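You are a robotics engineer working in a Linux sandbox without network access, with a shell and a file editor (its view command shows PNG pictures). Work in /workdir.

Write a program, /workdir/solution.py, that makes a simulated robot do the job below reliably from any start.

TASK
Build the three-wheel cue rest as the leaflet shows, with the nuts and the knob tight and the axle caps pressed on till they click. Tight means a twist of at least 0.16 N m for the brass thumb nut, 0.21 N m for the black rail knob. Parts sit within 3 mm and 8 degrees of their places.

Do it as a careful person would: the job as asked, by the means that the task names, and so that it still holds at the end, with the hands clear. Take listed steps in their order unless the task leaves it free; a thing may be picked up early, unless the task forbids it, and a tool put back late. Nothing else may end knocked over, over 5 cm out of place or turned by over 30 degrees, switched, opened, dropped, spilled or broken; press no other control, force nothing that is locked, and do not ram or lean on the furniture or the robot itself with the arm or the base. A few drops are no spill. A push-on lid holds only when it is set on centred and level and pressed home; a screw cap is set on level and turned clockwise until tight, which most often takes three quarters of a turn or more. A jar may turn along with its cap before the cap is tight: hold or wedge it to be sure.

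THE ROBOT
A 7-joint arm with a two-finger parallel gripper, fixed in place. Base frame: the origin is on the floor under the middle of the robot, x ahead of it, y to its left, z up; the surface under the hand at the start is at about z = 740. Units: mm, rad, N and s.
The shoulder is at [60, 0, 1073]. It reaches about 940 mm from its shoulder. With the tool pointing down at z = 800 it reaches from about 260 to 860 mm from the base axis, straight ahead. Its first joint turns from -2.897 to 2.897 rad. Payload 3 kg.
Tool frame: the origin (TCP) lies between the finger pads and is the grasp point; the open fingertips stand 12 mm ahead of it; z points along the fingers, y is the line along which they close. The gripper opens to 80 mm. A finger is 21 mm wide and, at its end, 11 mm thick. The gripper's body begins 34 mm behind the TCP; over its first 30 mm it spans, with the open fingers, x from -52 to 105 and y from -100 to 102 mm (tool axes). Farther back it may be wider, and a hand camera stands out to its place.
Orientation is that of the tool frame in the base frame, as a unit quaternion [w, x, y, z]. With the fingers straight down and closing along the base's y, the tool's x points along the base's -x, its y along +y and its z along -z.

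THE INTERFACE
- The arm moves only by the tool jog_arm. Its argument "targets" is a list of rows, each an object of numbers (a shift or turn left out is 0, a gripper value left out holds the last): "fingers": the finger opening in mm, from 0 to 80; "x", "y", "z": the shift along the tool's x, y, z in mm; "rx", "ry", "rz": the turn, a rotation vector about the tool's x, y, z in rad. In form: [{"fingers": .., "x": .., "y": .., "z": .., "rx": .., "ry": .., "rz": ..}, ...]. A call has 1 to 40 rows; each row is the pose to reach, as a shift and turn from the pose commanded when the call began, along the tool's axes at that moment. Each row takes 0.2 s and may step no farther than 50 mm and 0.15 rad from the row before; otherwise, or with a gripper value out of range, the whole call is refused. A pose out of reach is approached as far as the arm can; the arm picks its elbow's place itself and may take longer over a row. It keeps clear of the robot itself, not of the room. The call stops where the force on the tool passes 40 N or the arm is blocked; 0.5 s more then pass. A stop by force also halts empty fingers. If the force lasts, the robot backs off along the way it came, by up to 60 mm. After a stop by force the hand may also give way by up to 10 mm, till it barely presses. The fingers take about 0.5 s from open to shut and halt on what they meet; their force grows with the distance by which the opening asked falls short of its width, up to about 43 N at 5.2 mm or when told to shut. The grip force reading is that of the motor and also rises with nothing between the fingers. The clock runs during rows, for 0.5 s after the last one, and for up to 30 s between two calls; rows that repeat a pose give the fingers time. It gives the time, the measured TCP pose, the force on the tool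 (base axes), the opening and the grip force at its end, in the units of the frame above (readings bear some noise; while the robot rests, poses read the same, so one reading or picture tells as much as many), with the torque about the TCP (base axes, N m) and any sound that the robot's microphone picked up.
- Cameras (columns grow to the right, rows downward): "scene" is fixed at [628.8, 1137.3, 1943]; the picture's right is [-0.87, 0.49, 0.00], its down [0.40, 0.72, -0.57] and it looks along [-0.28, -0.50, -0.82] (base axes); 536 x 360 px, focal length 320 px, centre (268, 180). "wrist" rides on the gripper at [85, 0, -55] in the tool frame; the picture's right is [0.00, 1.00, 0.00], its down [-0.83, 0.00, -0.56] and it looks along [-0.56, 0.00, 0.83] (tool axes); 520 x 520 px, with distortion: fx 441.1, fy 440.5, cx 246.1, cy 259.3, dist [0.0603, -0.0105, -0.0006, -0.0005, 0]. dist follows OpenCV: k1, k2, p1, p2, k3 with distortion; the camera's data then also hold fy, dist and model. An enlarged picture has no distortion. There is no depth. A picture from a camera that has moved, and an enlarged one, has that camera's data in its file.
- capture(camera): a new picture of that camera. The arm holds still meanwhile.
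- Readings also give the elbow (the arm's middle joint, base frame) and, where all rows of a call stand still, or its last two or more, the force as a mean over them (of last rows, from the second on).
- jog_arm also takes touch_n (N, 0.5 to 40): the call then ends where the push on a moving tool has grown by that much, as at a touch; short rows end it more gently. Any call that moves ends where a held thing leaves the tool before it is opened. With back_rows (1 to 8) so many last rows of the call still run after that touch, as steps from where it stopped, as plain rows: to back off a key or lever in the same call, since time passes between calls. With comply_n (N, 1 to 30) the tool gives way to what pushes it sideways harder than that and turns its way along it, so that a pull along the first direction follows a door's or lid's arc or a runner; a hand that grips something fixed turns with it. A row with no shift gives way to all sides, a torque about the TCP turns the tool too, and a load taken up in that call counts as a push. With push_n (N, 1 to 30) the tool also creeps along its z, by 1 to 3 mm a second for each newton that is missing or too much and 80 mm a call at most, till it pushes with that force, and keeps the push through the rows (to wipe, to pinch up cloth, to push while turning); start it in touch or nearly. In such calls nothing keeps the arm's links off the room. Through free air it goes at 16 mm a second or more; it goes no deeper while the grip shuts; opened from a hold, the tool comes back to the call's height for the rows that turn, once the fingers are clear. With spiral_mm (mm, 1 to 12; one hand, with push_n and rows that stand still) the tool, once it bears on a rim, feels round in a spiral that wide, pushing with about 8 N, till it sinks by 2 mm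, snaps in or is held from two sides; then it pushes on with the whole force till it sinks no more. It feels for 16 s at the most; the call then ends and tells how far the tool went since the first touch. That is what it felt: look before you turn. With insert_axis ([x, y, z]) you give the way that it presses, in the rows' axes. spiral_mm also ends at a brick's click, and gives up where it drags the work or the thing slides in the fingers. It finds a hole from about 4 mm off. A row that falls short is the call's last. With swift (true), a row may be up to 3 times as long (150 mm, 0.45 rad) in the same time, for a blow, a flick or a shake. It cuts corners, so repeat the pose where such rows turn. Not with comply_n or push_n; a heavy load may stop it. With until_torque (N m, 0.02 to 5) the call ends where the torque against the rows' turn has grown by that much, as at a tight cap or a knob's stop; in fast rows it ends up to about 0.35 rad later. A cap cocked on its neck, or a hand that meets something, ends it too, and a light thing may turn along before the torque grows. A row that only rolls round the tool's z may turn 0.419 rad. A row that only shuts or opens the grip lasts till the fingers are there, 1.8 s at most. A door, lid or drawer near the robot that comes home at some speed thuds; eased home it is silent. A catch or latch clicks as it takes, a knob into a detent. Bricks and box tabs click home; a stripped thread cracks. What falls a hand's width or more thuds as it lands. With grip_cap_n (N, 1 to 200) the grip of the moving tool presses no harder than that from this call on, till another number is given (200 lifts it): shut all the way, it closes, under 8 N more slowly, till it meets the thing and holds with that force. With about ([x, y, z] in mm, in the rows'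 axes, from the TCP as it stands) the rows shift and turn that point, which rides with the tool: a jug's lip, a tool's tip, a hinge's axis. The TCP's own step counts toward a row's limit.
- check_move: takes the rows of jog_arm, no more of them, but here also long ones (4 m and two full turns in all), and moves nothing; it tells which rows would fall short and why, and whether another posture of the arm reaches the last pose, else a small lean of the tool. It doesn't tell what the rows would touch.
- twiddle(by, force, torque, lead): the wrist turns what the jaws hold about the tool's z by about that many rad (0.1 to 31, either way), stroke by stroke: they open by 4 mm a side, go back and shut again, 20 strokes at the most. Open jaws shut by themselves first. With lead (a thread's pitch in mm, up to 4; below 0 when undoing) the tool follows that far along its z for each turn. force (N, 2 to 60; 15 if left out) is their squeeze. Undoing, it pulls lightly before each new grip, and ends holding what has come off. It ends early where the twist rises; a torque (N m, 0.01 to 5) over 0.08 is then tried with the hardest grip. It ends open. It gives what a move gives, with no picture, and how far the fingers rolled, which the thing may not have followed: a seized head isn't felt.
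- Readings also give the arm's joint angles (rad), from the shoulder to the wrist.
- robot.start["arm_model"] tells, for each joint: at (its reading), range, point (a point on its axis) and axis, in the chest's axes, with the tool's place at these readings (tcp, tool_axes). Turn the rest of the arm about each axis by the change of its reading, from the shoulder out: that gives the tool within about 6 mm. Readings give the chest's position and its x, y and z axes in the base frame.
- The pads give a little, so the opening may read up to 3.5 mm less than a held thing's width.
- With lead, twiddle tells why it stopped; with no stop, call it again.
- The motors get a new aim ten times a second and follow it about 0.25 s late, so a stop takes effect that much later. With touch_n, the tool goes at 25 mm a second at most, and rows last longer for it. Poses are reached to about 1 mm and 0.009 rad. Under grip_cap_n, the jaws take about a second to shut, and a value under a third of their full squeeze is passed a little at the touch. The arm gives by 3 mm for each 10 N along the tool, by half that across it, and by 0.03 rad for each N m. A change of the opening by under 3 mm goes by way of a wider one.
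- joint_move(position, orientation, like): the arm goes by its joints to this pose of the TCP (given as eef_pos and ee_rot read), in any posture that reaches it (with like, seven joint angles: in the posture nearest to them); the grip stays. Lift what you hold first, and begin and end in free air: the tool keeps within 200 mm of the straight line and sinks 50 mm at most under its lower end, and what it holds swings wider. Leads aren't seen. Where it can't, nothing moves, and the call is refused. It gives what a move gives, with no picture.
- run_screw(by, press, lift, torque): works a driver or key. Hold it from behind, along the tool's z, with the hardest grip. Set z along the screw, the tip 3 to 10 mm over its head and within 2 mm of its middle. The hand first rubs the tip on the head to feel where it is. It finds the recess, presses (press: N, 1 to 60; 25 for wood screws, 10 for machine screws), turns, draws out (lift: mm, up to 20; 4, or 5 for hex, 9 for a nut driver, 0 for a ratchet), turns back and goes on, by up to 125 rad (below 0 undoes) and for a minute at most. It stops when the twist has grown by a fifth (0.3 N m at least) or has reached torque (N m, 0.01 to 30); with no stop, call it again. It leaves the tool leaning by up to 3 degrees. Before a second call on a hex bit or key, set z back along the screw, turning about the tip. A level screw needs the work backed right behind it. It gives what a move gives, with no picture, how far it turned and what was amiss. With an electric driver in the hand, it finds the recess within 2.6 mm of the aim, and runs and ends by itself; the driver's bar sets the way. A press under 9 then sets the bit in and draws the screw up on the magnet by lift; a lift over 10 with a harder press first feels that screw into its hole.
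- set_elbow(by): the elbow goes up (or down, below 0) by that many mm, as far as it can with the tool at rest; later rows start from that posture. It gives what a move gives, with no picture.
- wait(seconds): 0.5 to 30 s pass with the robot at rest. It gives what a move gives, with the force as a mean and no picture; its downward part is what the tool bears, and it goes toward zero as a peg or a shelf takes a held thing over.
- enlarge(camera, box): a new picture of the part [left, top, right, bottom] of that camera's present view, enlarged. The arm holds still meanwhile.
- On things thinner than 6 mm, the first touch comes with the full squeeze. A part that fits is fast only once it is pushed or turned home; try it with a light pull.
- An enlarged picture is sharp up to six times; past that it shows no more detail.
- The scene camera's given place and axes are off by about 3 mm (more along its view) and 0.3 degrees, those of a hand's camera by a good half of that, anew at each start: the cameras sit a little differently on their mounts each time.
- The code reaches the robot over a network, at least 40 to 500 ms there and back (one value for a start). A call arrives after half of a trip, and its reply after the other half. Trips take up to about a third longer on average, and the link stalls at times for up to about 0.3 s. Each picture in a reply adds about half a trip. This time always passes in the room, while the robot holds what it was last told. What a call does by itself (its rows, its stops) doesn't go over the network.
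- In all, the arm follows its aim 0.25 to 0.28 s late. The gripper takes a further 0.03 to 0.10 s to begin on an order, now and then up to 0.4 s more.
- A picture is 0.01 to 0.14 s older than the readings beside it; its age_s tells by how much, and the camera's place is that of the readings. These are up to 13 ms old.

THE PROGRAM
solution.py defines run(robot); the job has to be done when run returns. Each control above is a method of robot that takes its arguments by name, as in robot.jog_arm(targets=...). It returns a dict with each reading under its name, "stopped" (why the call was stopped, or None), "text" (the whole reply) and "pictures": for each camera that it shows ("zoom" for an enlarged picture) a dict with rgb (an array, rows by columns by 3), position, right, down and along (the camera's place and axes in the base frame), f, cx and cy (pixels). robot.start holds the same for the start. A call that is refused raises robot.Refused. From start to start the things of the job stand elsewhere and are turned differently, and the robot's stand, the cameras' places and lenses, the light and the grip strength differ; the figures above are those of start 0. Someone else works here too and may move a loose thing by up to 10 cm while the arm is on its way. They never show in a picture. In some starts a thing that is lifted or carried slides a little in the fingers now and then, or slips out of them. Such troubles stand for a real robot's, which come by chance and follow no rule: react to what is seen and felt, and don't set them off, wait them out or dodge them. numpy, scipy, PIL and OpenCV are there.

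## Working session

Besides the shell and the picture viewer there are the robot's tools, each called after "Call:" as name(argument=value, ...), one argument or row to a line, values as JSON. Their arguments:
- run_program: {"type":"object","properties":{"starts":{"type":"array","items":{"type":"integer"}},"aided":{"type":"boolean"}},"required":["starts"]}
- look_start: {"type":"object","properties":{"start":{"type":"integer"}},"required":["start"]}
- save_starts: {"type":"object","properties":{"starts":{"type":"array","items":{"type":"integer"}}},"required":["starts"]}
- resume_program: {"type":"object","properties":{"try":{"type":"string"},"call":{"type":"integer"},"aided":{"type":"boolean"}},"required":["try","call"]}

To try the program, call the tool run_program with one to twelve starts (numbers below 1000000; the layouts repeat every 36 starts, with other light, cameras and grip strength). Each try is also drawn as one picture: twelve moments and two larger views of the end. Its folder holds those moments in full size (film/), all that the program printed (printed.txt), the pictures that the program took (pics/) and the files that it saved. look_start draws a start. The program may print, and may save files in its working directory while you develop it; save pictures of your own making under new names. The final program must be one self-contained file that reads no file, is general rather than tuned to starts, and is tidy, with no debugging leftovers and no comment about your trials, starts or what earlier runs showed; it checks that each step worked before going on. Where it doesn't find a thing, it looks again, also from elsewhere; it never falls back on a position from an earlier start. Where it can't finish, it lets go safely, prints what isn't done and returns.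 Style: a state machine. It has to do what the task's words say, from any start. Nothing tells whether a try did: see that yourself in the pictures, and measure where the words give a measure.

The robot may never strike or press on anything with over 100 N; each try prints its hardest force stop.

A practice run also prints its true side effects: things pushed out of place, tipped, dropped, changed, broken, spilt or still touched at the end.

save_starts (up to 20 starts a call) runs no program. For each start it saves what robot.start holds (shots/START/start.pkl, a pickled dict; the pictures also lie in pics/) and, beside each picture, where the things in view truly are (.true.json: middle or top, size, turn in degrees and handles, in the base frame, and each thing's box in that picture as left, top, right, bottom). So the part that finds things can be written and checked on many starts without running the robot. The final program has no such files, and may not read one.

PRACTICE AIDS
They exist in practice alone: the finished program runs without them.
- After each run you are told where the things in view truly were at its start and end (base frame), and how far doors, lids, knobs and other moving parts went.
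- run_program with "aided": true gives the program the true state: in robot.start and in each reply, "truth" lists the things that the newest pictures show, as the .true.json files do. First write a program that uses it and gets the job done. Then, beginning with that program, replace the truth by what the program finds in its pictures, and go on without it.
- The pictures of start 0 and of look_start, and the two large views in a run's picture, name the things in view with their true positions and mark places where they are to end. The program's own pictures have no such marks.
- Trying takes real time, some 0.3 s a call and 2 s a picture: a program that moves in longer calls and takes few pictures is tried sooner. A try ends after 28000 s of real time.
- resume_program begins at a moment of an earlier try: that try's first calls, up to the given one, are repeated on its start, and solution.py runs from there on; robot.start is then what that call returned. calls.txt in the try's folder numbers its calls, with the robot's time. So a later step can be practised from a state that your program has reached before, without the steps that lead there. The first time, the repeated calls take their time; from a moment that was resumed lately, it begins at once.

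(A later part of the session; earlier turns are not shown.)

```bash
cd /workdir && cat src/55_eyes.py src/60_finding.py src/65_bench.py
```

```text
# ---------------------------------------------------------------- the hand camera

FINGER_TIP, FINGER_HALF, FINGER_THICK = 12.0, 10.5, 14.5


def behind_fingers(view, points):
    """Which of the points the fingers hide in the view."""
    eye = view.mount.true[:3, 3]
    way = apply(inverse(view.tool), points) - eye
    way[np.abs(way) < 1e-9] = 1e-9
    result = np.zeros(len(way), bool)
    for side in (-1, 1):
        a = (np.array([-FINGER_HALF - 0.5, side * (view.opening / 2 + 0.7), -60]) - eye) / way
        b = (np.array([FINGER_HALF + 0.5, side * (view.opening / 2 + 26), FINGER_TIP + 0.5]) - eye) / way
        result |= np.minimum(a, b).max(1) < np.minimum(np.maximum(a, b).min(1), 1)
    return result


def behind(things):
    """A test for the points that the fingers or these things, each a shape and its pose, hide in a view."""
    def hidden(view, points):
        result = behind_fingers(view, points)
        for shape, T in things:
            q = apply(inverse(T), points)
            way = unit(apply(inverse(T), view.camera[:3, 3]) - q)
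            nearest = -(q * way).sum(1)
            near = ~result & (np.linalg.norm(q + way * nearest[:, None], axis=1) < shape.radius)
            steps = np.maximum(nearest[near] + np.arange(-shape.radius, shape.radius, 1.5)[:, None], 0.6)
            result[near] = shape.inside(q[near] + way[near] * steps[..., None], 0.1).any(0)
        return result
    return hidden


class Eyes:
    """Aims the hand camera and takes its pictures."""

    def __init__(self, robot, arm):
        self.robot, self.arm = robot, arm
        picture = robot.start["pictures"]["wrist"]
        self.mount = Mount(inverse(arm.pose) @ camera_pose(picture))
        self.f, self.centre = picture["f"], np.array([picture["cx"], picture["cy"]])
        self.size = np.array(np.shape(picture["rgb"])[1::-1])
        self.pairs = []

    def station(self, target, away, yaw, pitch=0.0):
        """The tool pose that shows the target in the picture's middle, a little above the fingers."""
        R, camera = tool_axes(yaw, pitch), self.mount.true
        return pose(R, target - R @ (camera[:3, 3] + turn(Y * 0.07) @ camera[:3, 2] * away))

    def whole(self):
        return self.enlarge([0, 0, *self.size])

    def quarters(self):
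        return [self.enlarge([*(corner * self.size), *((corner + 0.56) * self.size)])
                for corner in grid((0, 0.44), (0, 0.44))]

    def close_up(self, target, radius):
        q = apply(inverse(self.arm.pose @ self.mount.true), target)
        half = np.clip(radius * self.f * np.linalg.norm(q) / q[2] ** 2, 35, self.size.min() / 2)
        middle = np.clip(self.centre + self.f * q[:2] / q[2], half, self.size - half)
        return self.enlarge([*(middle - half), *(middle + half)])

    def enlarge(self, box):
        reply = self.robot.enlarge(camera="wrist", box=[int(round(v)) for v in box])
        view = View(reply["pictures"]["zoom"], self.mount, self.arm.opening)
        self.pairs.append((shifted(self.arm.pose, -self.arm.offset), view.given))
        return view

    def refine_mount(self):
        """Averages the camera's given place over the pictures so far. What the tool's readings
        are off from the camera's in the room is added to them from now on."""
        A = np.vstack([np.c_[tool[:3, :3], np.eye(3)] for tool, _ in self.pairs] + [np.eye(3, 6, 3)])
        b = np.concatenate([camera[:3, 3] - tool[:3, 3] for tool, camera in self.pairs] + [np.zeros(3)])
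        place, self.arm.offset = np.split(np.linalg.lstsq(A, b, rcond=None)[0], 2)
        turns = Rotation.from_matrix([tool[:3, :3].T @ camera[:3, :3] for tool, camera in self.pairs])
        self.mount.given = pose(turns.mean().as_matrix(), place)


# ---------------------------------------------------------------- finding things by their colour

TABLE_TINT = np.array([-0.2, -0.31, -0.37])    # log colours, from those of the board
LABEL_TINT = np.array([0.18, 0.26, 0.36])
SPOT_HEIGHT = 752.0


def log_colours(view):
    return cv2.GaussianBlur(np.log(view.rgb.astype(np.float32) + 8), (0, 0), 0.8)


def in_the_open(view, covers=()):
    """The pixels that look down past the fingers and past these convex sets of points."""
    pixels = grid(np.arange(0, view.size[1], 4), np.arange(0, view.size[0], 4))[:, ::-1] + 1.5
    clear = ~behind_fingers(view, view.on_plane(pixels, TABLE)) & (view.rays(pixels)[:, 2] < -0.62)
    clear = cv2.resize(clear.reshape(-(-view.size[1] // 4), -1).astype(np.uint8), tuple(view.size))
    for points in covers:
        points = points[apply(inverse(view.camera), points)[:, 2] > 20]
        if len(points):
            cv2.fillConvexPoly(clear, cv2.convexHull(view.project(points).astype(np.int32)), 0)
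    return cv2.erode(clear, np.ones((7, 7), np.uint8)).astype(np.float32)


def offsets(size):
    return np.mgrid[-size:size + 1, -size:size + 1]


def ring(inner, outer, size):
    radius = np.hypot(*offsets(size))
    return (radius >= inner) & (radius <= outer)


def oblong(length, width, yaw, size):
    along, across = np.tensordot(turn(UP * -yaw)[:2, :2], offsets(size), 1)
    return (np.abs(along) <= length / 2) & (np.abs(across) <= width / 2)


def mean_over(image, mask):
    return cv2.filter2D(image, -1, mask.astype(np.float32) / mask.sum(), borderType=cv2.BORDER_CONSTANT)


def peak(image):
    return np.unravel_index(image.argmax(), image.shape)


def grey_ring(view):
    """The middle of what looks like the frame's plate, a grey ring on wood, or None."""
    origin = pose(None, view.on_plane(view.centre, PLATE) - [450, 450, 0])
    colours, known = (view.to_grid(image, origin, (900, 900)) for image in (log_colours(view), in_the_open(view)))
    warmth = np.clip(colours[..., 0] - colours[..., 2], -0.1, 0.6)
    warmth = (warmth - warmth[known > 0.99].mean()) * (known > 0.99)
    hole, plate, rim = (mean_over(warmth, ring(*radii, 120)) for radii in ((0, 20), (32, 94), (106, 118)))
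    response = np.minimum(hole, rim) - plate
    return apply(origin, [*peak(response), 0]) if response.max() > 0.12 else None


def frame_near(view, middle):
    """The frame's pose from a view that shows all of it, or None."""
    plate, T = Shape(FRAME.bodies[0]), pose(None, middle)
    roughly_level = anchor(T, np.eye(3), [FREE, FREE, 3, 0.005, 0.005, FREE])
    T = fit(plate, T, [view], narrowing(8, 0.5), prior=roughly_level)
    turned = [T @ pose(turn(UP * yaw)) for yaw in np.arange(0, 2 * np.pi, 0.04)]
    T = max(turned, key=lambda T: agreement(FRAME, T, [view], reach=1.2)[0])
    T = fit(FRAME, T, [view], narrowing(2, 0.3), prior=roughly_level)
    if agreement(plate, T, [view], reach=0.5)[0] > 0.3:
        return pose(turn(UP * bearing(T[:3, 0])), [*T[:2, 3], PLATE])
    return None


def on_board_grid(low, high):
    """The cells of the bench's grid between two corners, given on the board."""
    low, high = (np.round(corner - Relief.CORNER[:2]).astype(int) for corner in (low, high))
    return np.s_[low[0]:high[0], low[1]:high[1]]


def tints(view, board, covers):
    """How blue, orange, brass, grey and black each pixel is, and which pixels show the table."""
    origin = board @ pose(None, Relief.CORNER)
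    ground = np.zeros((*Relief.SIZE, 3), np.float32)
    ground[on_board_grid([TABLE_FRONT + 2, -600], [330, 600]) + (0,)] = 1
    ground[on_board_grid(-BOARD_SIZE / 2, BOARD_SIZE / 2) + (1,)] = 1
    ground[on_board_grid(*LABEL) + (2,)] = 1
    known = view.from_grid(ground[..., 0], shifted(origin, UP * (TABLE - BOARD))) * in_the_open(view, covers)
    _, on_board, on_label = np.moveaxis(view.from_grid(ground, origin), 2, 0)
    colours = log_colours(view) - on_label[..., None] * LABEL_TINT
    if (known * on_board).mean() > 0.06:
        colours -= np.median(colours[known * on_board > 0.5], axis=0)
    elif known.any():
        colours -= np.median((colours - (1 - on_board[..., None]) * TABLE_TINT)[known > 0], axis=0)
    red, yellow, light = colours[..., 0] - colours[..., 1], colours[..., 1] - colours[..., 2], colours.mean(2)
    blue, orange = ramp(-red - yellow, 0.7, 0.95), ramp(red, 0.2, 0.33) * ramp(light, -1.3, -0.9)
    brass = ramp(yellow - 2.3 * red, 0.045, 0.11) * ramp(yellow, -0.1, -0.04)
    cool = 0.04 * ramp(-light, 0.5, 0.9) - yellow
    grey = ramp(1.5 * cool - red, 0.1, 0.24) * ramp(cool, 0.04, 0.11) * (1 - blue)
    return np.dstack([blue, orange, brass, grey, grey * ramp(-light, 0.3, 0.6)]).astype(np.float32), known


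# What each kind looks like from above: its tint, its length and width, and the least response.
Look = namedtuple("Look", "tint length width least")
BLUE, ORANGE, BRASS, GREY, BLACK = range(5)
LOOKS = {ARM: Look(BLUE, 80, 20, 0.35), WHEEL: Look(ORANGE, 26, 26, 0.18), BAR: Look(GREY, 100, 22, 0.52),
         KNOB: Look(GREY, 34, 34, 0.52), NUT: Look(BRASS, 26, 26, 0.22), SPACER: Look(GREY, 15, 15, 0.35),
         WASHER: Look(GREY, 20, 20, 0.35), CAP: Look(BLACK, 15, 15, 0.35)}


class Chart:
    """The tints of a stretch of the table, seen from above on a grid of 1 mm."""

    def __init__(self, views, board, covers, low, high):
        self.origin = board @ pose(None, [*low, SPOT_HEIGHT - BOARD])
        size = np.subtract(high, low).astype(int)
        total, weight = np.zeros((*size, 5), np.float32), np.zeros(size, np.float32)
        for view in views:
            layers, known = tints(view, board, covers)
            total += view.to_grid(layers * known[..., None], self.origin, size)
            weight += view.to_grid(known, self.origin, size)
        self.known = weight > 0.5
        self.layers = total * (self.known / np.maximum(weight, 0.5))[..., None]

    def patch(self, kind, yaw, more):
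        look = LOOKS[kind]
        size = look.length // 2 + 14
        if kind.long:
            return oblong(look.length + 2 * more, look.width + 2 * more, yaw, size)
        return ring(0, look.width / 2 + more, size)

    def response(self, layer, kind, yaw):
        inner, surround = self.patch(kind, yaw, -1), self.patch(kind, yaw, 10) & ~self.patch(kind, yaw, 5)
        kernel = (inner / inner.sum() - surround / surround.sum()).astype(np.float32)
        return cv2.filter2D(layer, -1, kernel, borderType=cv2.BORDER_CONSTANT)

    def around(self, cell, mask):
        """The cells that the mask covers when it is centred on this one."""
        i, j = np.nonzero(mask) + (np.array(cell) - len(mask) // 2)[:, None]
        within = (i >= 0) & (j >= 0) & (i < self.known.shape[0]) & (j < self.known.shape[1])
        return i[within], j[within]

    def small_kind(self, cell):
        """Tells the small grey parts apart by their shade and size."""
        grey, black = self.layers[self.around(cell, ring(0, 13, 13))].sum(0)[[GREY, BLACK]]
        return CAP if black > 0.5 * grey else WASHER if grey > 245 else SPACER

    def spots(self):
        """What seems to lie here, as (kind, pose, response, whether all of it is in view)."""
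        found, layers = [], self.layers.copy()
        for kind in (ARM, WHEEL, BAR, KNOB, NUT, SPACER):
            look, yaws = LOOKS[kind], np.arange(0, np.pi, np.pi / 18) if kind.long else [0.0]
            while layers[..., look.tint].sum() > 0.1 * look.length * look.width:
                response, yaw = max(((self.response(layers[..., look.tint], kind, yaw), yaw) for yaw in yaws),
                                    key=lambda r: r[0].max())
                if response.max() < look.least:
                    break
                cell = peak(response)
                found.append((self.small_kind(cell) if kind is SPACER else kind,
                              self.origin @ pose(turn(UP * yaw), [*cell, 0]), float(response.max()),
                              self.shows(cell, self.patch(kind, yaw, 2))))
                layers[self.around(cell, self.patch(kind, yaw, 11 if kind is ARM else 6))] = 0
        return found

    def shows(self, cell, mask):
        return self.known[self.around(cell, mask)].sum() > 0.93 * mask.sum()

    def is_bare(self, place):
        """Whether the chart shows the table all round this place, with nothing on it."""
        cell, near = np.round(apply(inverse(self.origin), place)[:2]).astype(int), ring(0, 11, 11)
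        return self.shows(cell, near) and self.layers[self.around(cell, near)][:, :BLACK].sum() < 35

    def leaflet(self):
        """The pose of the leaflet, from the grey strip along its foot, or None."""
        layer = np.where(self.known, self.layers[..., GREY] - 0.5, 0).astype(np.float32)
        best = []
        for yaw in np.arange(-0.2, 0.2, 0.01):
            along, across = np.tensordot(turn(UP * -yaw)[:2, :2], offsets(240)[:, 170:-170], 1)
            inner = (np.abs(along - 7) < 7) & (np.abs(across) < LEAFLET_WIDTH / 2)
            surround = (np.abs(along) < 14) & (np.abs(across) < LEAFLET_WIDTH / 2 + 25) & ~inner
            response = cv2.filter2D(layer, -1, (inner - surround * 1.0).astype(np.float32) / inner.sum(),
                                    borderType=cv2.BORDER_CONSTANT)
            best.append((response.max(), yaw, peak(response)))
        response, yaw, cell = max(best)
        return self.origin @ pose(turn(UP * yaw), [*cell, TABLE - SPOT_HEIGHT]) if response > 0.5 else None


# ---------------------------------------------------------------- the bench and the room on it

@cache
def finger_points(inner, opening):
    """The space that the fingers sweep as they go from the opening to the inner width."""
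    levels = []
    for z, more in ((FINGER_TIP, 0), (8, 0), (3, 0), (-3, 0), (-9, 1), (-18, 7), (-27, 12), (-34, 12)):
        outer = opening / 2 + FINGER_THICK + more
        ys = np.linspace(inner / 2, outer, 2 + int((outer - inner / 2) / 3))
        levels.append(grid(np.linspace(-FINGER_HALF, FINGER_HALF, 8), np.r_[-ys, ys], [z]))
    return np.vstack(levels)


def hand_points():
    """The palm, the box on its back, the camera on its stalk and the flange."""
    across = np.linspace(-103, 103, 27)
    camera = [(x, y, z) for x, z in ((50, -78), (64, -70), (76, -61), (88, -56), (99, -50), (105, -61), (112, -73))
              for y in np.linspace(-14, 14, 5)]
    return np.vstack([grid(np.linspace(-20, 20, 6), across, [-34]), grid((-26, 26), across[::2], (-60, -110)),
                      grid(np.linspace(-54, -28, 5), np.linspace(-17, 17, 5), (-46, -87)), camera,
                      *[round_edge(50, UP * z, 20)[:, :3] for z in (-110, -170, -230, -290)]])


HAND = hand_points()
WRIST = np.vstack([round_edge(r, (88, 0, z), 25)[:, :3] for r, z in ((65, -145), (85, -207))])


def body_at(T):
    """The points of the hand and of the wrist, which sits on the robot's side of it."""
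    sideways = unit(np.cross(T[:3, 2], (SHOULDER - T[:3, 3]) * [1, 1, 0]))
    wrist = pose(np.c_[np.cross(sideways, T[:3, 2]), sideways, T[:3, 2]], T[:3, 3])
    return np.vstack([apply(T, HAND), apply(wrist, WRIST)])


class Relief:
    """The heights of what stands on the table, on a grid of 1 mm along the board's axes."""
    CORNER, SIZE = np.array([-330.0, -700.0, 0.0]), np.array([900, 1400])

    def __init__(self, board, height):
        self.board, self.height, self.grown = board, height, {}
        self.to_grid = inverse(board @ pose(None, self.CORNER))

    def cells(self, points):
        ij = np.clip(apply(self.to_grid, points)[..., :2].round().astype(int), 0, self.SIZE - 1)
        return ij[..., 0], ij[..., 1]

    def plus(self, *things):
        height, points = self.height.copy(), np.vstack(things)
        np.maximum.at(height, self.cells(points), points[:, 2].astype(np.float32))
        return Relief(self.board, cv2.morphologyEx(height, cv2.MORPH_CLOSE, np.ones((3, 3), np.uint8)))

    def widened(self, margin):
        if margin not in self.grown:
            self.grown[margin] = cv2.dilate(self.height, ring(0, margin + 0.5, margin).astype(np.uint8))
        return self.grown[margin]

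    def room(self, points, margin):
        """How far the lowest of the points is above what lies within the margin."""
        return float((points[:, 2] - self.widened(margin)[self.cells(points)]).min())


class Part:
    """A loose part: where it lies and what it has looked like. It has views once it is measured."""

    def __init__(self, kind, T, weight=1.0):
        self.pose, self.votes = T, Counter({kind: weight})
        self.views, self.tried, self.failures, self.known = [], [], 0, False

    @property
    def kind(self):
        return self.votes.most_common(1)[0][0]

    def points(self):
        """Its surface or, before it is measured, a lid over all the room that it may take."""
        if self.views:
            return apply(self.pose, self.kind.shape.surface)
        look = LOOKS[self.kind]
        length, width = look.length / 2 + 3, look.width / 2 + 3
        lid = grid(np.arange(-length, length, 1.5), np.arange(-width, width, 1.5), [0])
        if not self.kind.long:
            lid = lid[np.linalg.norm(lid, axis=1) < width]
        return apply(self.pose, lid) + UP * (36 if self.kind is ARM else look.width - 2)

    def takes_up(self, place, margin=None):
        margin = margin or (20 if self.kind is ARM else 6)
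        return np.linalg.norm((self.points() - place)[:, :2], axis=1).min() < margin

    def confirm(self, kind, T, weight):
        """Counts one more sighting."""
        if distance(self.pose, T) < 25 and not self.views:
            if kind is self.kind:
                share = weight / (weight + min(self.votes[kind], 1.5))
                self.pose = shifted(T, (self.pose[:3, 3] - T[:3, 3]) * (1 - share))
            self.votes[kind] += weight
            if kind.long and kind is self.kind:
                self.pose[:3, :3] = T[:3, :3]


class Bench:
    """What is known of the board, the frame, the leaflet and the parts."""
    TRAVEL = 808.0      # nothing but the leaflet stands higher
    LOW, HIGH = np.array([-200, -580]), np.array([310, 580])

    def __init__(self, frame, steps):
        self.frame, self.steps, self.loose, self.charted = frame, steps, [], False
        self.lay_out(frame @ inverse(FRAME_ON_BOARD), None)

    def lay_out(self, board, leaflet):
        """Sets up what stays in place; without a leaflet, all the room that it may take is kept free."""
        self.board, half = board, LEAFLET_WIDTH / 2 + (8 if leaflet is not None else 110)
        if leaflet is None:
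            leaflet = board @ pose(None, (165, 0, TABLE - BOARD))
        slope = grid(np.arange(-3, 220, 0.7), np.arange(-half, half, 0.7), [0])
        slope[:, 2] = np.minimum((slope[:, 0] + 3) * LEAFLET_HEIGHT / LEAFLET_DEPTH, LEAFLET_HEIGHT + 5)
        slope = apply(leaflet, slope)
        self.leaflet = np.vstack([slope[::53], slope[::53] * [1, 1, 0] + UP * TABLE])
        height = np.full(Relief.SIZE, TABLE, np.float32)
        height[on_board_grid(-BOARD_SIZE / 2, BOARD_SIZE / 2 + 1)] = BOARD
        self.ground = Relief(board, height).plus(slope, apply(board, FITTINGS.surface))
        self.skyline = Relief(board, np.maximum(self.ground.height, self.TRAVEL))

    def seat(self, step):
        return self.frame @ (step.base.fitted @ step.seat if step.base else step.seat)

    def fitted(self, but=None):
        """The parts on the frame, each as its shape and pose."""
        return [(s.kind.shape, self.frame @ s.fitted) for s in self.steps if s.fitted is not None and s is not but]

    def relief(self, but=None):
        return self.ground.plus(*[apply(T, shape.surface) for shape, T in [(FRAME, self.frame)] + self.fitted()],
                                *[part.points() for part in self.loose if part is not but])

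    def covers(self):
        """Convex sets of points around all that hides the table."""
        return ([self.leaflet] + [apply(self.frame, body.surface()[::3]) for body in FRAME.bodies[:6]]
                + [apply(T, shape.surface[::3]) for shape, T in self.fitted()])

    def notice(self, views, around=None):
        """Brings the loose parts up to date with the views: all over the table, or around one place."""
        low, high, weight = self.LOW, self.HIGH, 1.0
        if around is not None:
            middle = apply(inverse(self.board), around)[:2].round()
            low, high, weight = middle - 140, middle + 140, 2.0
        chart = Chart(views, self.board, self.covers(), low, high)
        self.loose = [part for part in self.loose if not chart.is_bare(part.pose[:3, 3])]
        known = list(self.loose)
        for kind, T, response, whole in chart.spots():
            owners = [part for part in known if part.takes_up(T[:3, 3])]
            if owners and whole:
                min(owners, key=lambda part: distance(part.pose, T)).confirm(kind, T, weight * response)
            elif not owners and (whole or around is None):
                self.loose.append(Part(kind, T, weight * response))

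    def measured(self, part, kind, T, views):
        """Takes a part's kind and pose as certain, and drops the spots that were only bits of it."""
        part.votes, part.pose, part.views, part.known = Counter({kind: 20.0}), T, views, True
        self.loose = [other for other in self.loose
                      if other is part or other.views or not part.takes_up(other.pose[:3, 3], 3)]
```

```bash
cd /workdir && cat src/70_plans.py
```

```text
# ---------------------------------------------------------------- planning

Grasp = namedtuple("Grasp", "tool approach opening width held")
PITCHES = (0, 0.15, -0.15, 0.3, -0.3, 0.45, -0.45, -0.55, 0.6, 0.75)
LEANS = [(0.5 * abs(pitch) + abs(roll), turn(X * roll) @ tool_axes(0, pitch))
         for roll in (0, 0.15, -0.15, 0.3, -0.3, 0.5, -0.5) for pitch in PITCHES]
LEEWAYS = ((0, 12, 3, 1.3), (0.7, 8, 2, 1.3), (1.6, 6, 1, 1.3), (5, 8, 2, -0.4))    # cost, play, margin, clearance
RELEASE = 8.0       # how much wider than a part the fingers open to let it go
REGRASP = 7.0       # the cost of setting a part down to take it anew


def cheapest(options, work_out):
    """Yields plans, the cheapest first. An option is its least cost and the arguments for work_out,
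    which gives the further cost and the plan, or None."""
    heap = [(cost, i, False, item) for i, (cost, *item) in enumerate(options)]
    heapq.heapify(heap)
    while heap:
        cost, i, ready, item = heapq.heappop(heap)
        if ready:
            yield item
        elif result := work_out(*item):
            heapq.heappush(heap, (cost + result[0], i, True, result[1]))


def headroom(relief, T, load):
    """How far the hand, with these further points in its own frame, is above the relief."""
    return relief.room(np.vstack([body_at(T), apply(T, load)]), 8)


def hand_fits(relief, T):
    return within_reach(T) and relief.room(body_at(T), 6) > 5


def routes(skyline, start, goal, load):
    """Ways from start to goal: up, across and down; higher or nearer to the robot where need be."""
    def raised(T, more, pull):
        T = shifted(T, UP * (max(0.0, 5 - headroom(skyline, T, load)) + more))
        return T, shifted(T, unit((SHOULDER - T[:3, 3]) * [1, 1, 0]) * pull)

    for more, pull in sorted(product((0, 15, 50, 120, 220), (0, 70, 150)), key=sum):
        way = [*raised(start, more, pull), *raised(goal, more, pull)[::-1]]
        if all(headroom(skyline, T, load) > 0 and within_reach(T) for T in through(way[0], way[1:], 20.0)):
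            yield way + [goal]


def stations(bench, eyes, target, away, yaw, pitch, unlike):
    """Tool poses that show the target about as asked, and from another side than these views do."""
    relief, fingers = bench.relief(), finger_points(80, 80)

    def work_out(away, yaw, pitch):
        T = eyes.station(target, away, yaw + bearing(target - SHOULDER), pitch)
        if not within_reach(T) or headroom(bench.skyline, T, fingers) < 5:
            return None
        eye = (T @ eyes.mount.true)[:3, 3]
        sight = target + unit(eye - target) * np.arange(25, away, 3.0)[:, None]
        apart = min([np.linalg.norm(unit(eye - target) - unit(v.camera[:3, 3] - target)) for v in unlike] + [1])
        return 3 * (relief.room(sight, 2) < 0) + 4 * ramp(apart, 0.55, 0), T

    return cheapest([(abs(more_yaw) + 2 * abs(more_pitch) + 4 * (far - 1), away * far, yaw + more_yaw, pitch + more_pitch)
                     for more_yaw in np.arange(-7, 8) * 0.4 for more_pitch in np.arange(-4, 3) * 0.15
                     for far in (1, 1.3)], work_out)


def closing_lines(T, hold):
    """Directions for the fingers to close along, each with its cost."""
    axis = T[:3, :3] @ hold.axis
    if hold.normal is None:
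        level_line = unit(np.cross(axis, UP if abs(axis[2]) < 0.999 else X))
        return [(0.0, turn(axis * twist) @ level_line) for twist in np.arange(24) * np.pi / 12]
    return [(3 * abs(askew) + 20 * askew ** 2, side * turn(axis * askew) @ T[:3, :3] @ hold.normal)
            for askew in np.arange(-3, 4) * 0.12 for side in (1, -1)]


def lean_in_hand(held):
    return slant(-held[:3, 2])


class Planner:
    """Finds the tool poses to take a part, to seat it and to set it down."""

    def __init__(self, bench, step, part):
        self.bench, self.step, self.kind, self.part = bench, step, step.kind, part
        self.relief, self.mountable = bench.relief(but=part), {}

    def grasps(self):
        """Ways to take the part, the best first, and one for each lean and yaw of the tool."""
        options = [option for hold in self.kind.holds for cost, line in closing_lines(self.part.pose, hold)
                   if abs(line[2]) < 0.42 for option in self.grasp_options(hold, cost, line)]
        given = []
        for grasp in cheapest(options, self.grasp):
            if all(np.abs(grasp.tool[:3, :3] - R).max() > 0.1 for R in given):
                given.append(grasp.tool[:3, :3])
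                yield grasp

    def grasp_options(self, hold, cost, line):
        T, down = self.kind.upright(self.part.pose), unit(line * line[2] - UP)
        upright = np.c_[np.cross(line, down), line, down]
        axis = upright.T @ T[:3, 2]
        square = np.arctan2(-axis[0], -axis[2])
        for pitch in [*PITCHES, *(p for p in square + np.array([0, 0.08, -0.08]) if min(PITCHES) < p < max(PITCHES))]:
            G = pose(upright @ turn(Y * pitch), apply(T, hold.middle))
            G = nudged(G, [0, 0, hold.depth - FINGER_TIP, 0, 0, 0])
            if not within_reach(G) or not hand_fits(self.relief, shifted(G, UP * 7)):
                continue
            held = self.kind.upright(inverse(G) @ T, -UP)
            lean, direct = lean_in_hand(held), self.is_square(held, hold.width)
            least = cost + hold.cost + 3 * abs(line[2]) + 0.2 * wrist_turn(G) + abs(pitch)
            least += 3 * lean if direct else REGRASP + 6 * max(0.0, lean - max(PITCHES)) ** 0.5
            least += 2 * sum(np.abs(G[:3, :3] - R).max() < 0.4 for R in self.part.tried)
            for x, (extra, *leeway) in product((0, 3.5, -3.5, 6.5, -6.5), LEEWAYS):
                yield least + 0.15 * abs(x) + extra, hold, shifted(G, -x * G[:3, 0]), down, direct, *leeway

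    def grasp(self, hold, G, down, direct, play, margin, clearance):
        opening = hold.width + play
        spread, sweep = finger_points(opening, opening), finger_points(hold.width - 1, opening)
        room = min(self.relief.room(apply(G, spread), margin), self.relief.room(apply(G, sweep), 0))
        short = max(0.0, clearance - room) / -down[2]
        G = shifted(G, -down * short)
        held = inverse(G) @ self.kind.upright(self.part.pose)
        x, _, z = apply(held, hold.patch).T
        share = np.sum((np.abs(x) < FINGER_HALF - 1) & (z < FINGER_TIP - 0.4)) / hold.full
        if share < 0.3 or not hand_fits(self.relief, G):
            return None
        x, y, z = apply(held, self.kind.shape.surface).T
        if np.abs(y[(np.abs(x) < FINGER_HALF + 1) & (z < FINGER_TIP + 1)]).max() > hold.width / 2 + 1.3:
            return None
        above = [shifted(G, -down * way) for way in (8, 16, 28)]
        if any(self.relief.room(apply(A, spread), margin) < 1 or not hand_fits(self.relief, A) for A in above):
            return None
        cost = 0.3 * short + 6 * max(0.0, 0.7 - share)
        if not self.can_mount(held, hold.width):
            cost += self.rightings(held)[0][0] + REGRASP * direct
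        return cost, Grasp(G, down, opening, hold.width, held)

    def is_square(self, held, width):
        """Whether the part sits in the hand as it must to be mounted."""
        return lean_in_hand(held) < self.kind.lean and abs(held[1, 2]) < 0.13 and width == self.kind.holds[0].width

    def can_mount(self, held, width):
        held = self.kind.upright(held, -UP)
        if not self.is_square(held, width):
            return False
        key = tuple(np.r_[held[:3, 3], held[:3, 2] * 30, held[:3, 0] * self.kind.long].round())
        if key not in self.mountable:
            self.mountable[key] = any(self.seatings(held, width))
        return self.mountable[key]

    def seatings(self, held, width):
        """Poses for the part on its seat, each with the height above that at which it is let go."""
        fingers = finger_points(width - 1, width + RELEASE)

        def work_out(seat, margin):
            S = seat @ inverse(held)
            gap = max(0.0, 0.8 - self.relief.room(apply(S, fingers), margin))
            if gap <= self.kind.drop and hand_fits(self.relief, shifted(S, UP * gap)):
                return 0.2 * gap, (seat, gap)
            return None

        seats = [self.bench.seat(self.step) @ pose(turn(UP * 2 * np.pi * k / self.kind.turns))
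                 for k in range(self.kind.turns)]
        return cheapest([(0.3 * wrist_turn(seat @ inverse(held)) + cost, seat, margin)
                         for seat in seats for cost, margin in ((0, 3), (1, 2), (2, 1), (4, 0))], work_out)

    def rightings(self, held):
        """Ways to lean the tool so that the part, let go, ends upright or else on its side: (cost, axes)."""
        leans = LEANS if self.kind.long else LEANS[:len(PITCHES)]
        ups = np.array([R[2] for _, R in leans]).T
        rises = held[:3, 2] @ ups
        tilts = np.arccos(np.clip(np.abs(rises) if self.kind.two_sided else rises, -1, 1))
        tips = grid((-FINGER_HALF, FINGER_HALF), (-25, 25), [FINGER_TIP])
        falls = np.maximum((apply(held, self.kind.shape.surface[::5]) @ ups).min(0) - (tips @ ups).min(0) + 1, 0)
        costs = np.minimum(6 * tilts, 7 + 6 * np.abs(tilts - np.pi / 2)) + 0.3 * falls
        return sorted([(cost + more, R) for cost, (more, R) in zip(costs, leans)], key=lambda item: item[0])

    def layings(self, held, width, near):
        """Tool poses that bring the part down on a free stretch of the board."""
        free = cv2.distanceTransform((self.relief.height == BOARD).astype(np.uint8), cv2.DIST_L2, 5)
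        places = apply(self.bench.board, grid(np.arange(-110, 111, 10), np.arange(-320, 321, 10), [0]))
        clear = free[self.relief.cells(places)] - (22 if self.kind.long else self.kind.shape.radius)
        costs = (4 * ramp(clear, 45, 5) + np.linalg.norm(places - near, axis=1) / 400
                 + 5 * ramp(np.linalg.norm((places - SHOULDER)[:, :2], axis=1), 680, 800))
        points, fingers = apply(held, self.kind.shape.surface[::3]), finger_points(width, width + RELEASE)

        def work_out(place, R):
            L = pose(R, place - R @ held[:3, 3])
            low = min(apply(L, points)[:, 2].min(), apply(L, fingers)[:, 2].min() - 1)
            L = shifted(L, UP * (BOARD - low))
            if (free[self.relief.cells(apply(L, points))].min() > 8 and hand_fits(self.relief, L)
                    and self.relief.room(apply(L, fingers), 4) > 0):
                return 0.0, L
            return None

        return cheapest([(costs[i] + cost + 0.2 * abs(yaw - EASY_YAW), places[i],
                          turn(UP * (yaw + bearing(places[i] - SHOULDER))) @ R)
                         for i in np.argsort(costs)[:120:3] for cost, R in self.rightings(held)[:5]
                         for yaw in np.arange(-3, 7) * np.pi / 6], work_out)
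```

```bash
cd /workdir && cat src/80_builder.py
```

```text
# ---------------------------------------------------------------- the job

SEEK_BEARINGS = (-0.8, -0.27, 0.27, 0.8, 1.25)
LOOK_ALIKES = {WASHER: (SPACER, CAP), SPACER: (WASHER, CAP), CAP: (WASHER, SPACER), KNOB: (CAP,), BAR: (KNOB,)}
STROKE_START, STROKE = 3.2, 4.9
SEEN = 0.22         # the least share of a part's edges that must be found
PATIENCE = 12       # the hitches that one step may have


class Hitch(Exception):
    """Something didn't go as it should."""


def expect(condition, trouble):
    if not condition:
        raise Hitch(trouble)


class Builder:
    """The job as a state machine: each state is a method that returns the next, or None at the end."""

    def __init__(self, robot):
        self.robot, self.arm = robot, Arm(robot)
        self.eyes = Eyes(robot, self.arm)
        self.steps, self.bench = leaflet_steps(), None
        self.step, self.part = self.steps[0], None
        self.held, self.width = None, 0.0       # the carried part's pose in the tool's frame, and its width
        self.seating = None                     # its pose on the seat, and how far above that it is let go
        self.lost_at, self.searches = None, 0

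    def work(self):
        state = self.find_frame
        while state:
            try:
                state = state()
            except (Hitch, self.robot.Refused) as hitch:
                print(f"{self.step.kind.name}: {hitch}")
                self.step.hitches += 1
                state = self.recover if self.step.hitches < PATIENCE else self.give_up

    # ---- moving and looking

    def load(self):
        points = [finger_points(0, 80)]
        if self.held is not None:
            points.append(apply(self.held, self.step.kind.shape.surface[::7]))
        return np.vstack(points)

    def way_to(self, goal, *then):
        """A way over everything to the goal, from which the arm can go on to the further poses, or None."""
        ways = islice(routes(self.bench.skyline, self.arm.aim, goal, self.load()), 3)
        return next((way for way in ways if self.arm.can_move(*way, *then)), None)

    def travel(self, *way):
        expect(self.arm.move(*way, rest=2), "the arm was stopped on its way")

    def go(self, goal, *then):
        way = self.way_to(goal, *then)
        if way:
            self.travel(*way)
        return bool(way)

    def rise(self):
        """Straight up, till the hand and what it holds are above everything."""
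        short = 6 - self.bench.skyline.room(apply(self.arm.aim, self.load()), 0)
        if short > 0:
            self.travel(shifted(self.arm.aim, UP * short))

    def let_go(self):
        self.held = None
        self.arm.fingers(self.width + RELEASE)
        self.rise()
        self.arm.fingers(80)

    def visit(self, target, away, yaw, pitch=0.0, unlike=()):
        """Brings the camera to where it shows the target."""
        found = stations(self.bench, self.eyes, target, away, yaw, pitch, unlike)
        expect(any(self.go(T) for T in islice(found, 10)), "there is no place to look from")

    def hidden(self, but=None, frame=True):
        """A test for what the fingers, the carried part and the things on the frame hide."""
        things = self.bench.fitted(but) + [(FRAME, self.bench.frame)] * frame
        if self.held is not None:
            things.append((self.step.kind.shape, self.arm.pose @ self.held))
        return behind(things)

    def holds_on(self):
        return self.width - 4 < self.arm.opening < self.width + 3

    def look_in_hand(self):
        kind, hidden = self.step.kind, behind([])
        view = self.eyes.close_up(apply(self.arm.pose, self.held[:3, 3]), kind.shape.radius + 10)
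        self.held = in_hand(kind, view, self.held, hidden)
        seen = agreement(kind.shape, view.tool @ self.held, [view], hidden)[0]
        expect(self.holds_on() and seen > SEEN, "the part isn't in the hand as it should be")

    def look_at_seat(self):
        """Measures the frame, which has some play, and the arm under the seat anew. Gives the close view."""
        bench, step, kind = self.bench, self.step, self.step.kind
        middle = bench.seat(step)[:3, 3] + UP * kind.rise / 2
        views = [self.eyes.whole(), self.eyes.close_up(middle, kind.shape.radius + 20)]
        bench.frame = fit(FRAME, bench.frame, views, narrowing(2.0, 0.15), self.hidden(frame=False), level(bench.frame))
        if step.base:
            T = bench.frame @ step.base.fitted
            T = fit(ARM.shape, T, views, narrowing(1.5, 0.15), self.hidden(but=step.base), level(T))
            step.base.fitted = inverse(bench.frame) @ T
        return views[1]

    def look_on_peg(self, views):
        """Measures the step's part on its peg. Gives its shift from the seat, or None if it isn't seen."""
        step, seat, hidden = self.step, self.bench.seat(self.step), self.hidden(but=self.step)
        T = on_peg(step.kind, views, seat, hidden)
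        if agreement(step.kind.shape, T, views, hidden).mean() < SEEN:
            return None
        step.fitted = inverse(self.bench.frame) @ T
        return difference(seat, T)

    # ---- states: finding things

    def find_frame(self):
        arm, eyes = self.arm, self.eyes
        here = bearing(arm.pose[:3, 3] - SHOULDER)
        for angle in sorted(SEEK_BEARINGS, key=lambda angle: abs(angle - here)):
            target = SHOULDER * [1, 1, 0] + heading(angle) * (590 + 40 * (self.step.hitches % 3)) + UP * PLATE
            arm.move(eyes.station(target, 500, angle, 0.12), rest=2)
            middle = grey_ring(eyes.whole())
            if middle is not None:
                arm.move(eyes.station(middle, 370, bearing(middle - SHOULDER), 0.2), rest=2)
                frame = frame_near(eyes.close_up(middle, 160), middle)
                if frame is not None:
                    self.bench = Bench(frame, self.steps)
                    return self.survey
        raise Hitch("the frame isn't to be seen")

    def overview(self, yaw):
        views = []
        for y in (-300, 0, 300):
            self.visit(apply(self.bench.board, [15, y, 0]), 470, yaw, 0.25)
            views += self.eyes.quarters()
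        return views

    def survey(self):
        """Calibrates the camera on the frame, and charts the board, the leaflet and the parts."""
        bench, eyes = self.bench, self.eyes
        wide, near, middle = self.overview(0.0), [], apply(bench.frame, [10, 0, 0])
        for yaw in (2.9, 1.2, -1.3):
            self.visit(middle, 290, yaw, 0.1, near)
            near.append(eyes.close_up(middle, 130))
        eyes.refine_mount()
        bench.frame = calibrate(eyes.mount, FRAME, bench.frame, near + wide,
                                np.repeat(narrowing(4, 0.2), 2), level(bench.frame))
        expect(agreement(FRAME, bench.frame, near, reach=0.25).min() > SEEN, "the frame doesn't look as it should")
        board = bench.frame @ inverse(FRAME_ON_BOARD)
        board = fit(SLAB, board, wide, narrowing(3, 0.3), prior=level(board))
        bench.lay_out(board, Chart(wide, board, [], (140, -400), (300, 400)).leaflet())
        bench.notice(wide)
        bench.charted = True
        return self.choose

    def choose(self):
        """Takes up the leaflet's next step, and the likeliest part for it."""
        self.step = next((step for step in self.steps if not step.done), self.step)
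        kind = self.step.kind
        if self.step.done:
            return self.finish
        if self.step.fitted is not None:
            return self.check
        parts = [part for part in self.bench.loose if part.failures < 3
                 and (part.votes[kind] or not part.known and part.kind in LOOK_ALIKES.get(kind, ()))]
        if not parts or self.lost_at is not None:
            return self.search
        self.part = min(parts, key=lambda part: part.failures - 1.5 * min(part.votes[kind], 0.8)
                        + (part.kind is not kind) + distance(part.pose, self.arm.pose) / 2000)
        return self.inspect

    def search(self):
        """Looks again: round the place where a part went missing, or else all over the table."""
        if self.lost_at is not None:
            place, self.lost_at = np.r_[self.lost_at[:2], BOARD], None
            for yaw in (0.0, 2.0):
                self.visit(place, 300, yaw, 0.25)
                self.bench.notice([self.eyes.whole()], place)
        else:
            self.searches += 1
            self.step.hitches += 1
            expect(self.step.hitches < PATIENCE, "the part isn't to be found")
            self.bench.notice(self.overview((0.0, 1.2, 2.8, -1.2)[self.searches % 4]))
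            for part in self.bench.loose:
                part.failures = min(part.failures, 2)
        return self.choose

    def inspect(self):
        """Measures the chosen part from two sides."""
        bench, part, views = self.bench, self.part, []
        part.views = []
        for yaw in np.array([-0.5, 1.1]) + 0.9 * part.failures:
            self.visit(part.pose[:3, 3], 180, yaw, 0.0, views)
            bench.notice([self.eyes.whole()], part.pose[:3, 3])
            if part not in bench.loose:
                return self.choose
            size = max(part.kind.shape.radius, self.step.kind.shape.radius)
            views.append(self.eyes.close_up(part.pose[:3, 3], size + 16))
        hidden, wanted = self.hidden(), {step.kind for step in self.steps if step.fitted is None}
        kinds = wanted & {self.step.kind, part.kind, *LOOK_ALIKES.get(part.kind, ())}
        found = {kind: locate(kind, views, part.pose, hidden) for kind in kinds}
        kind = max(found, key=lambda kind: agreement(kind.shape, found[kind], views, hidden).mean())
        if agreement(kind.shape, found[kind], views, hidden).mean() < 0.27:
            part.failures += 1
            return self.choose
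        bench.measured(part, kind, found[kind], views)
        return self.pick if kind is self.step.kind else self.choose

    # ---- states: handling a part

    def pick(self):
        arm, part, kind = self.arm, self.part, self.step.kind
        for grasp in islice(Planner(self.bench, self.step, part).grasps(), 12):
            if way := self.way_to(shifted(grasp.tool, -50 * grasp.approach), grasp.tool):
                break
        else:
            part.failures += 1
            raise Hitch("the fingers can't get at the part")
        arm.fingers(grasp.opening)
        self.travel(*way)
        view, hidden = self.eyes.close_up(part.pose[:3, 3], kind.shape.radius + 8), self.hidden()
        T = fit(kind.shape, part.pose, [view], narrowing(0.6), hidden, anchor(part.pose, np.eye(3), [0.4] * 3 + [0.03] * 3))
        expect(agreement(kind.shape, T, [view], hidden)[0] > 0.7 * SEEN, "the part isn't where it was")
        part.tried.append(grasp.tool[:3, :3])
        if arm.move(grasp.tool, step=5, touch_n=5):
            arm.settle(grasp.tool, 0.8)
        expect(distance(arm.pose, grasp.tool) < 2.5, "the fingers met something")
        held = inverse(arm.pose) @ part.pose
        arm.fingers(0)
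        self.width = grasp.width
        expect(self.holds_on(), "the fingers missed the part")
        held[1, 3] = grasp.held[1, 3]
        expect(arm.move(shifted(arm.aim, -12 * grasp.approach), step=4, rest=0, touch_n=12), "the part doesn't come up")
        self.held = kind.upright(held, -UP)
        self.bench.loose.remove(part)
        self.travel(shifted(arm.aim, -25 * grasp.approach))
        self.look_in_hand()
        return self.carry

    def carry(self):
        """Takes the part to above its peg, if it can be mounted as it is held."""
        planner = Planner(self.bench, self.step, None)
        if planner.is_square(self.held, self.width):
            for seat, gap in islice(planner.seatings(self.held, self.width), 8):
                S = seat @ inverse(self.held)
                if self.go(shifted(S, UP * (self.step.kind.rise + 14)), S):
                    self.seating = inverse(self.bench.seat(self.step)) @ seat, gap
                    return self.insert
        return self.lay_down

    def lay_down(self):
        """Sets the part down, as upright as may be, where it is easy to take."""
        arm, part = self.arm, self.part
        layings = Planner(self.bench, self.step, None).layings(self.held, self.width, arm.pose[:3, 3])
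        expect(any(self.go(shifted(L, UP * 20), L) for L in islice(layings, 10)), "there is no place to set it down")
        arm.move(shifted(arm.aim, UP * -30), step=3, touch_n=3)
        part.pose, part.views, part.tried = arm.pose @ self.held, [], []
        self.bench.loose.append(part)
        self.let_go()
        self.step.hitches += 1
        return self.inspect

    def height(self):
        """How far the carried part is above its seat."""
        return (self.arm.pose @ self.held - self.bench.seat(self.step))[2, 3]

    def over_seat(self, height):
        return shifted(self.bench.seat(self.step) @ self.seating[0] @ inverse(self.held), UP * height)

    def insert(self):
        """Lowers the part over its peg, till it stands on its seat, its thread or its catch."""
        arm, kind, gap = self.arm, self.step.kind, self.seating[1]
        for attempt in range(3):
            self.look_at_seat()
            self.travel(self.over_seat(kind.rise + 4))
            self.look_in_hand()
            if lean_in_hand(self.held) > kind.lean + 0.05:
                return self.lay_down
            self.travel(self.over_seat(kind.rise + 2.5))
            arm.settle(self.over_seat(kind.rise + 2.5), 0.45)
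            arm.move(shifted(arm.aim, UP * (gap - kind.rise - 3.5)), step=2.5, touch_n=4)
            if attempt and self.height() > kind.rise - 2 and kind is not CAP:
                arm.send([{"z": 0}] * 5, push_n=5, spiral_mm=3)
            if kind is CAP:
                self.step.fast = self.press(attempt)
            elif not kind.thread and gap + 1.5 < self.height() < kind.rise - 2:
                arm.move(self.over_seat(gap - 1), step=2.5, touch_n=8)
            expect(self.holds_on(), "the part has left the hand")
            if self.step.fast if kind is CAP else self.height() < kind.rise - 2:
                self.step.fitted = inverse(self.bench.frame) @ arm.pose @ self.held
                if kind.thread:
                    self.held = None
                    return self.screw
                self.let_go()
                return self.check
            self.travel(shifted(arm.aim, UP * (kind.rise + 14 - self.height())))
        raise Hitch("the part doesn't go onto its peg")

    def press(self, attempt):
        """Presses a cap home; true once it has clicked."""
        for options in ({"push_n": 6}, {"push_n": 11}, {"push_n": 10, "spiral_mm": 2.5})[:2 + (attempt > 0)]:
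            self.arm.send([{"z": 0}] * 8, **options)
            if self.arm.heard("snap", "click"):
                return True
        return False

    def wind_back(self, yaw):
        """Opens, and turns the upright hand round the nut or knob to this yaw."""
        arm, step = self.arm, self.step
        arm.fingers(self.width + RELEASE)
        if slant(-arm.aim[:3, 2]) > 0.03:
            self.travel(self.round_nut(posture(arm.aim)[0]))
        arm.roll(posture(arm.aim)[0] - yaw)

    def round_nut(self, yaw):
        hold, middle = self.step.kind.holds[0], self.bench.seat(self.step)[:3, 3]
        middle[2] = apply(self.bench.frame @ self.step.fitted, hold.middle)[2] + FINGER_TIP - hold.depth
        return pose(tool_axes(yaw + bearing(middle - SHOULDER)), middle)

    def grip_nut(self):
        arm = self.arm
        expect(arm.move(self.round_nut(posture(arm.aim)[0]), step=4, touch_n=8), "the fingers met something")
        arm.fingers(0)
        expect(self.holds_on(), "the fingers missed the part")

    def screw(self):
        """Runs a nut or knob down its stud, stroke by stroke, till it bears on its seat."""
        arm, step, thread = self.arm, self.step, self.step.kind.thread
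        bears = False
        for stroke in range(20):
            self.wind_back(STROKE_START)
            if bears or stroke % 3 == 0:
                off = self.look_on_peg([self.look_at_seat()])
                expect(off is not None, "it isn't on its stud")
                if bears and off[2] < 0.8:
                    return self.tighten
            self.grip_nut()
            height = (self.bench.frame @ step.fitted - self.bench.seat(step))[2, 3]
            if height > thread.run - 1.2:
                arm.send([{"z": 0}] * 4, push_n=5)
            yaw = posture(arm.pose)[0]
            arm.roll(STROKE, lead=thread.pitch, until_torque=0.08)
            bears = "torque" in arm.stop
            sunk = thread.pitch * (yaw - posture(arm.pose)[0]) / (2 * np.pi)
            step.fitted = shifted(step.fitted, -UP * min(sunk, height))
        raise Hitch("it doesn't run down its stud")

    def tighten(self):
        """Twists it tight, then proves from a fresh grip that it stands more than the twist asked for."""
        twist, proof = self.step.kind.thread.torques
        for _ in range(3):
            for torque, angle in ((twist, 1.2), (proof, 0.3)):
                self.wind_back(1.6)
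                self.grip_nut()
                self.arm.roll(angle, step=0.05, until_torque=torque)
            if "torque" in self.arm.stop:
                self.step.fast = True
                self.let_go()
                return self.check
        raise Hitch("it doesn't get tight")

    def check(self):
        """Looks whether the step's part sits in its place, and sees to it if it doesn't."""
        bench, step, kind, views = self.bench, self.step, self.step.kind, []
        for more in (0.0, 1.5, -1.5):
            self.visit(bench.seat(step)[:3, 3], 160, np.clip(posture(self.arm.aim)[0], -0.5, 2.0) + more, 0.0, views)
            views.append(self.look_at_seat())
            off = self.look_on_peg(views)
            if off is not None and np.linalg.norm(off[:3]) < 1.6 and np.linalg.norm(off[3:]) < 0.08 and step.fast:
                step.done = True
                return self.choose
        expect(step.hitches < PATIENCE, "it doesn't sit in its place")
        step.hitches += 1
        if off is None:
            step.fitted, self.lost_at = None, bench.seat(step)[:3, 3]
            return self.search
        if kind.thread:
            self.width = kind.holds[0].width
            self.arm.fingers(self.width + RELEASE)
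            expect(self.go(shifted(self.round_nut(EASY_YAW), UP * 25)), "it is out of reach")
            self.grip_nut()
            return self.screw
        self.part = Part(kind, bench.frame @ step.fitted)
        bench.loose.append(self.part)
        bench.measured(self.part, kind, self.part.pose, views)
        step.fitted = None
        return self.pick

    # ---- states: ending and mending

    def recover(self):
        """Gets the hand free and empty after a hitch."""
        arm = self.arm
        if self.bench is None or not self.bench.charted:
            return self.find_frame
        arm.wait()
        if self.held is not None and self.holds_on():
            self.rise()
            return self.lay_down
        dropped = self.held is not None
        self.width = min(arm.opening, 80 - RELEASE)
        self.let_go()
        if dropped:
            self.lost_at = arm.pose[:3, 3]
            if np.linalg.norm((self.lost_at - self.bench.seat(self.step)[:3, 3])[:2]) < 45:
                return self.check
        return self.choose

    def give_up(self):
        """Lets go safely and tells what isn't done."""
        left = Counter(step.kind.name for step in self.steps if not step.done)
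        print("Not done:", ", ".join(f"{count} x {name}" for name, count in left.items()))
        try:
            if self.held is not None and self.holds_on():
                self.lay_down()
            elif self.bench:
                self.width = min(self.arm.opening, 80 - RELEASE)
                self.let_go()
        except (Hitch, self.robot.Refused) as hitch:
            print("The hand isn't clear:", hitch)

    def finish(self):
        """Takes the hand well away from the finished cue rest."""
        self.visit(self.bench.frame[:3, 3], 330, 0.0)
        print("The cue rest is built.")


def run(robot):
    Builder(robot).work()
```

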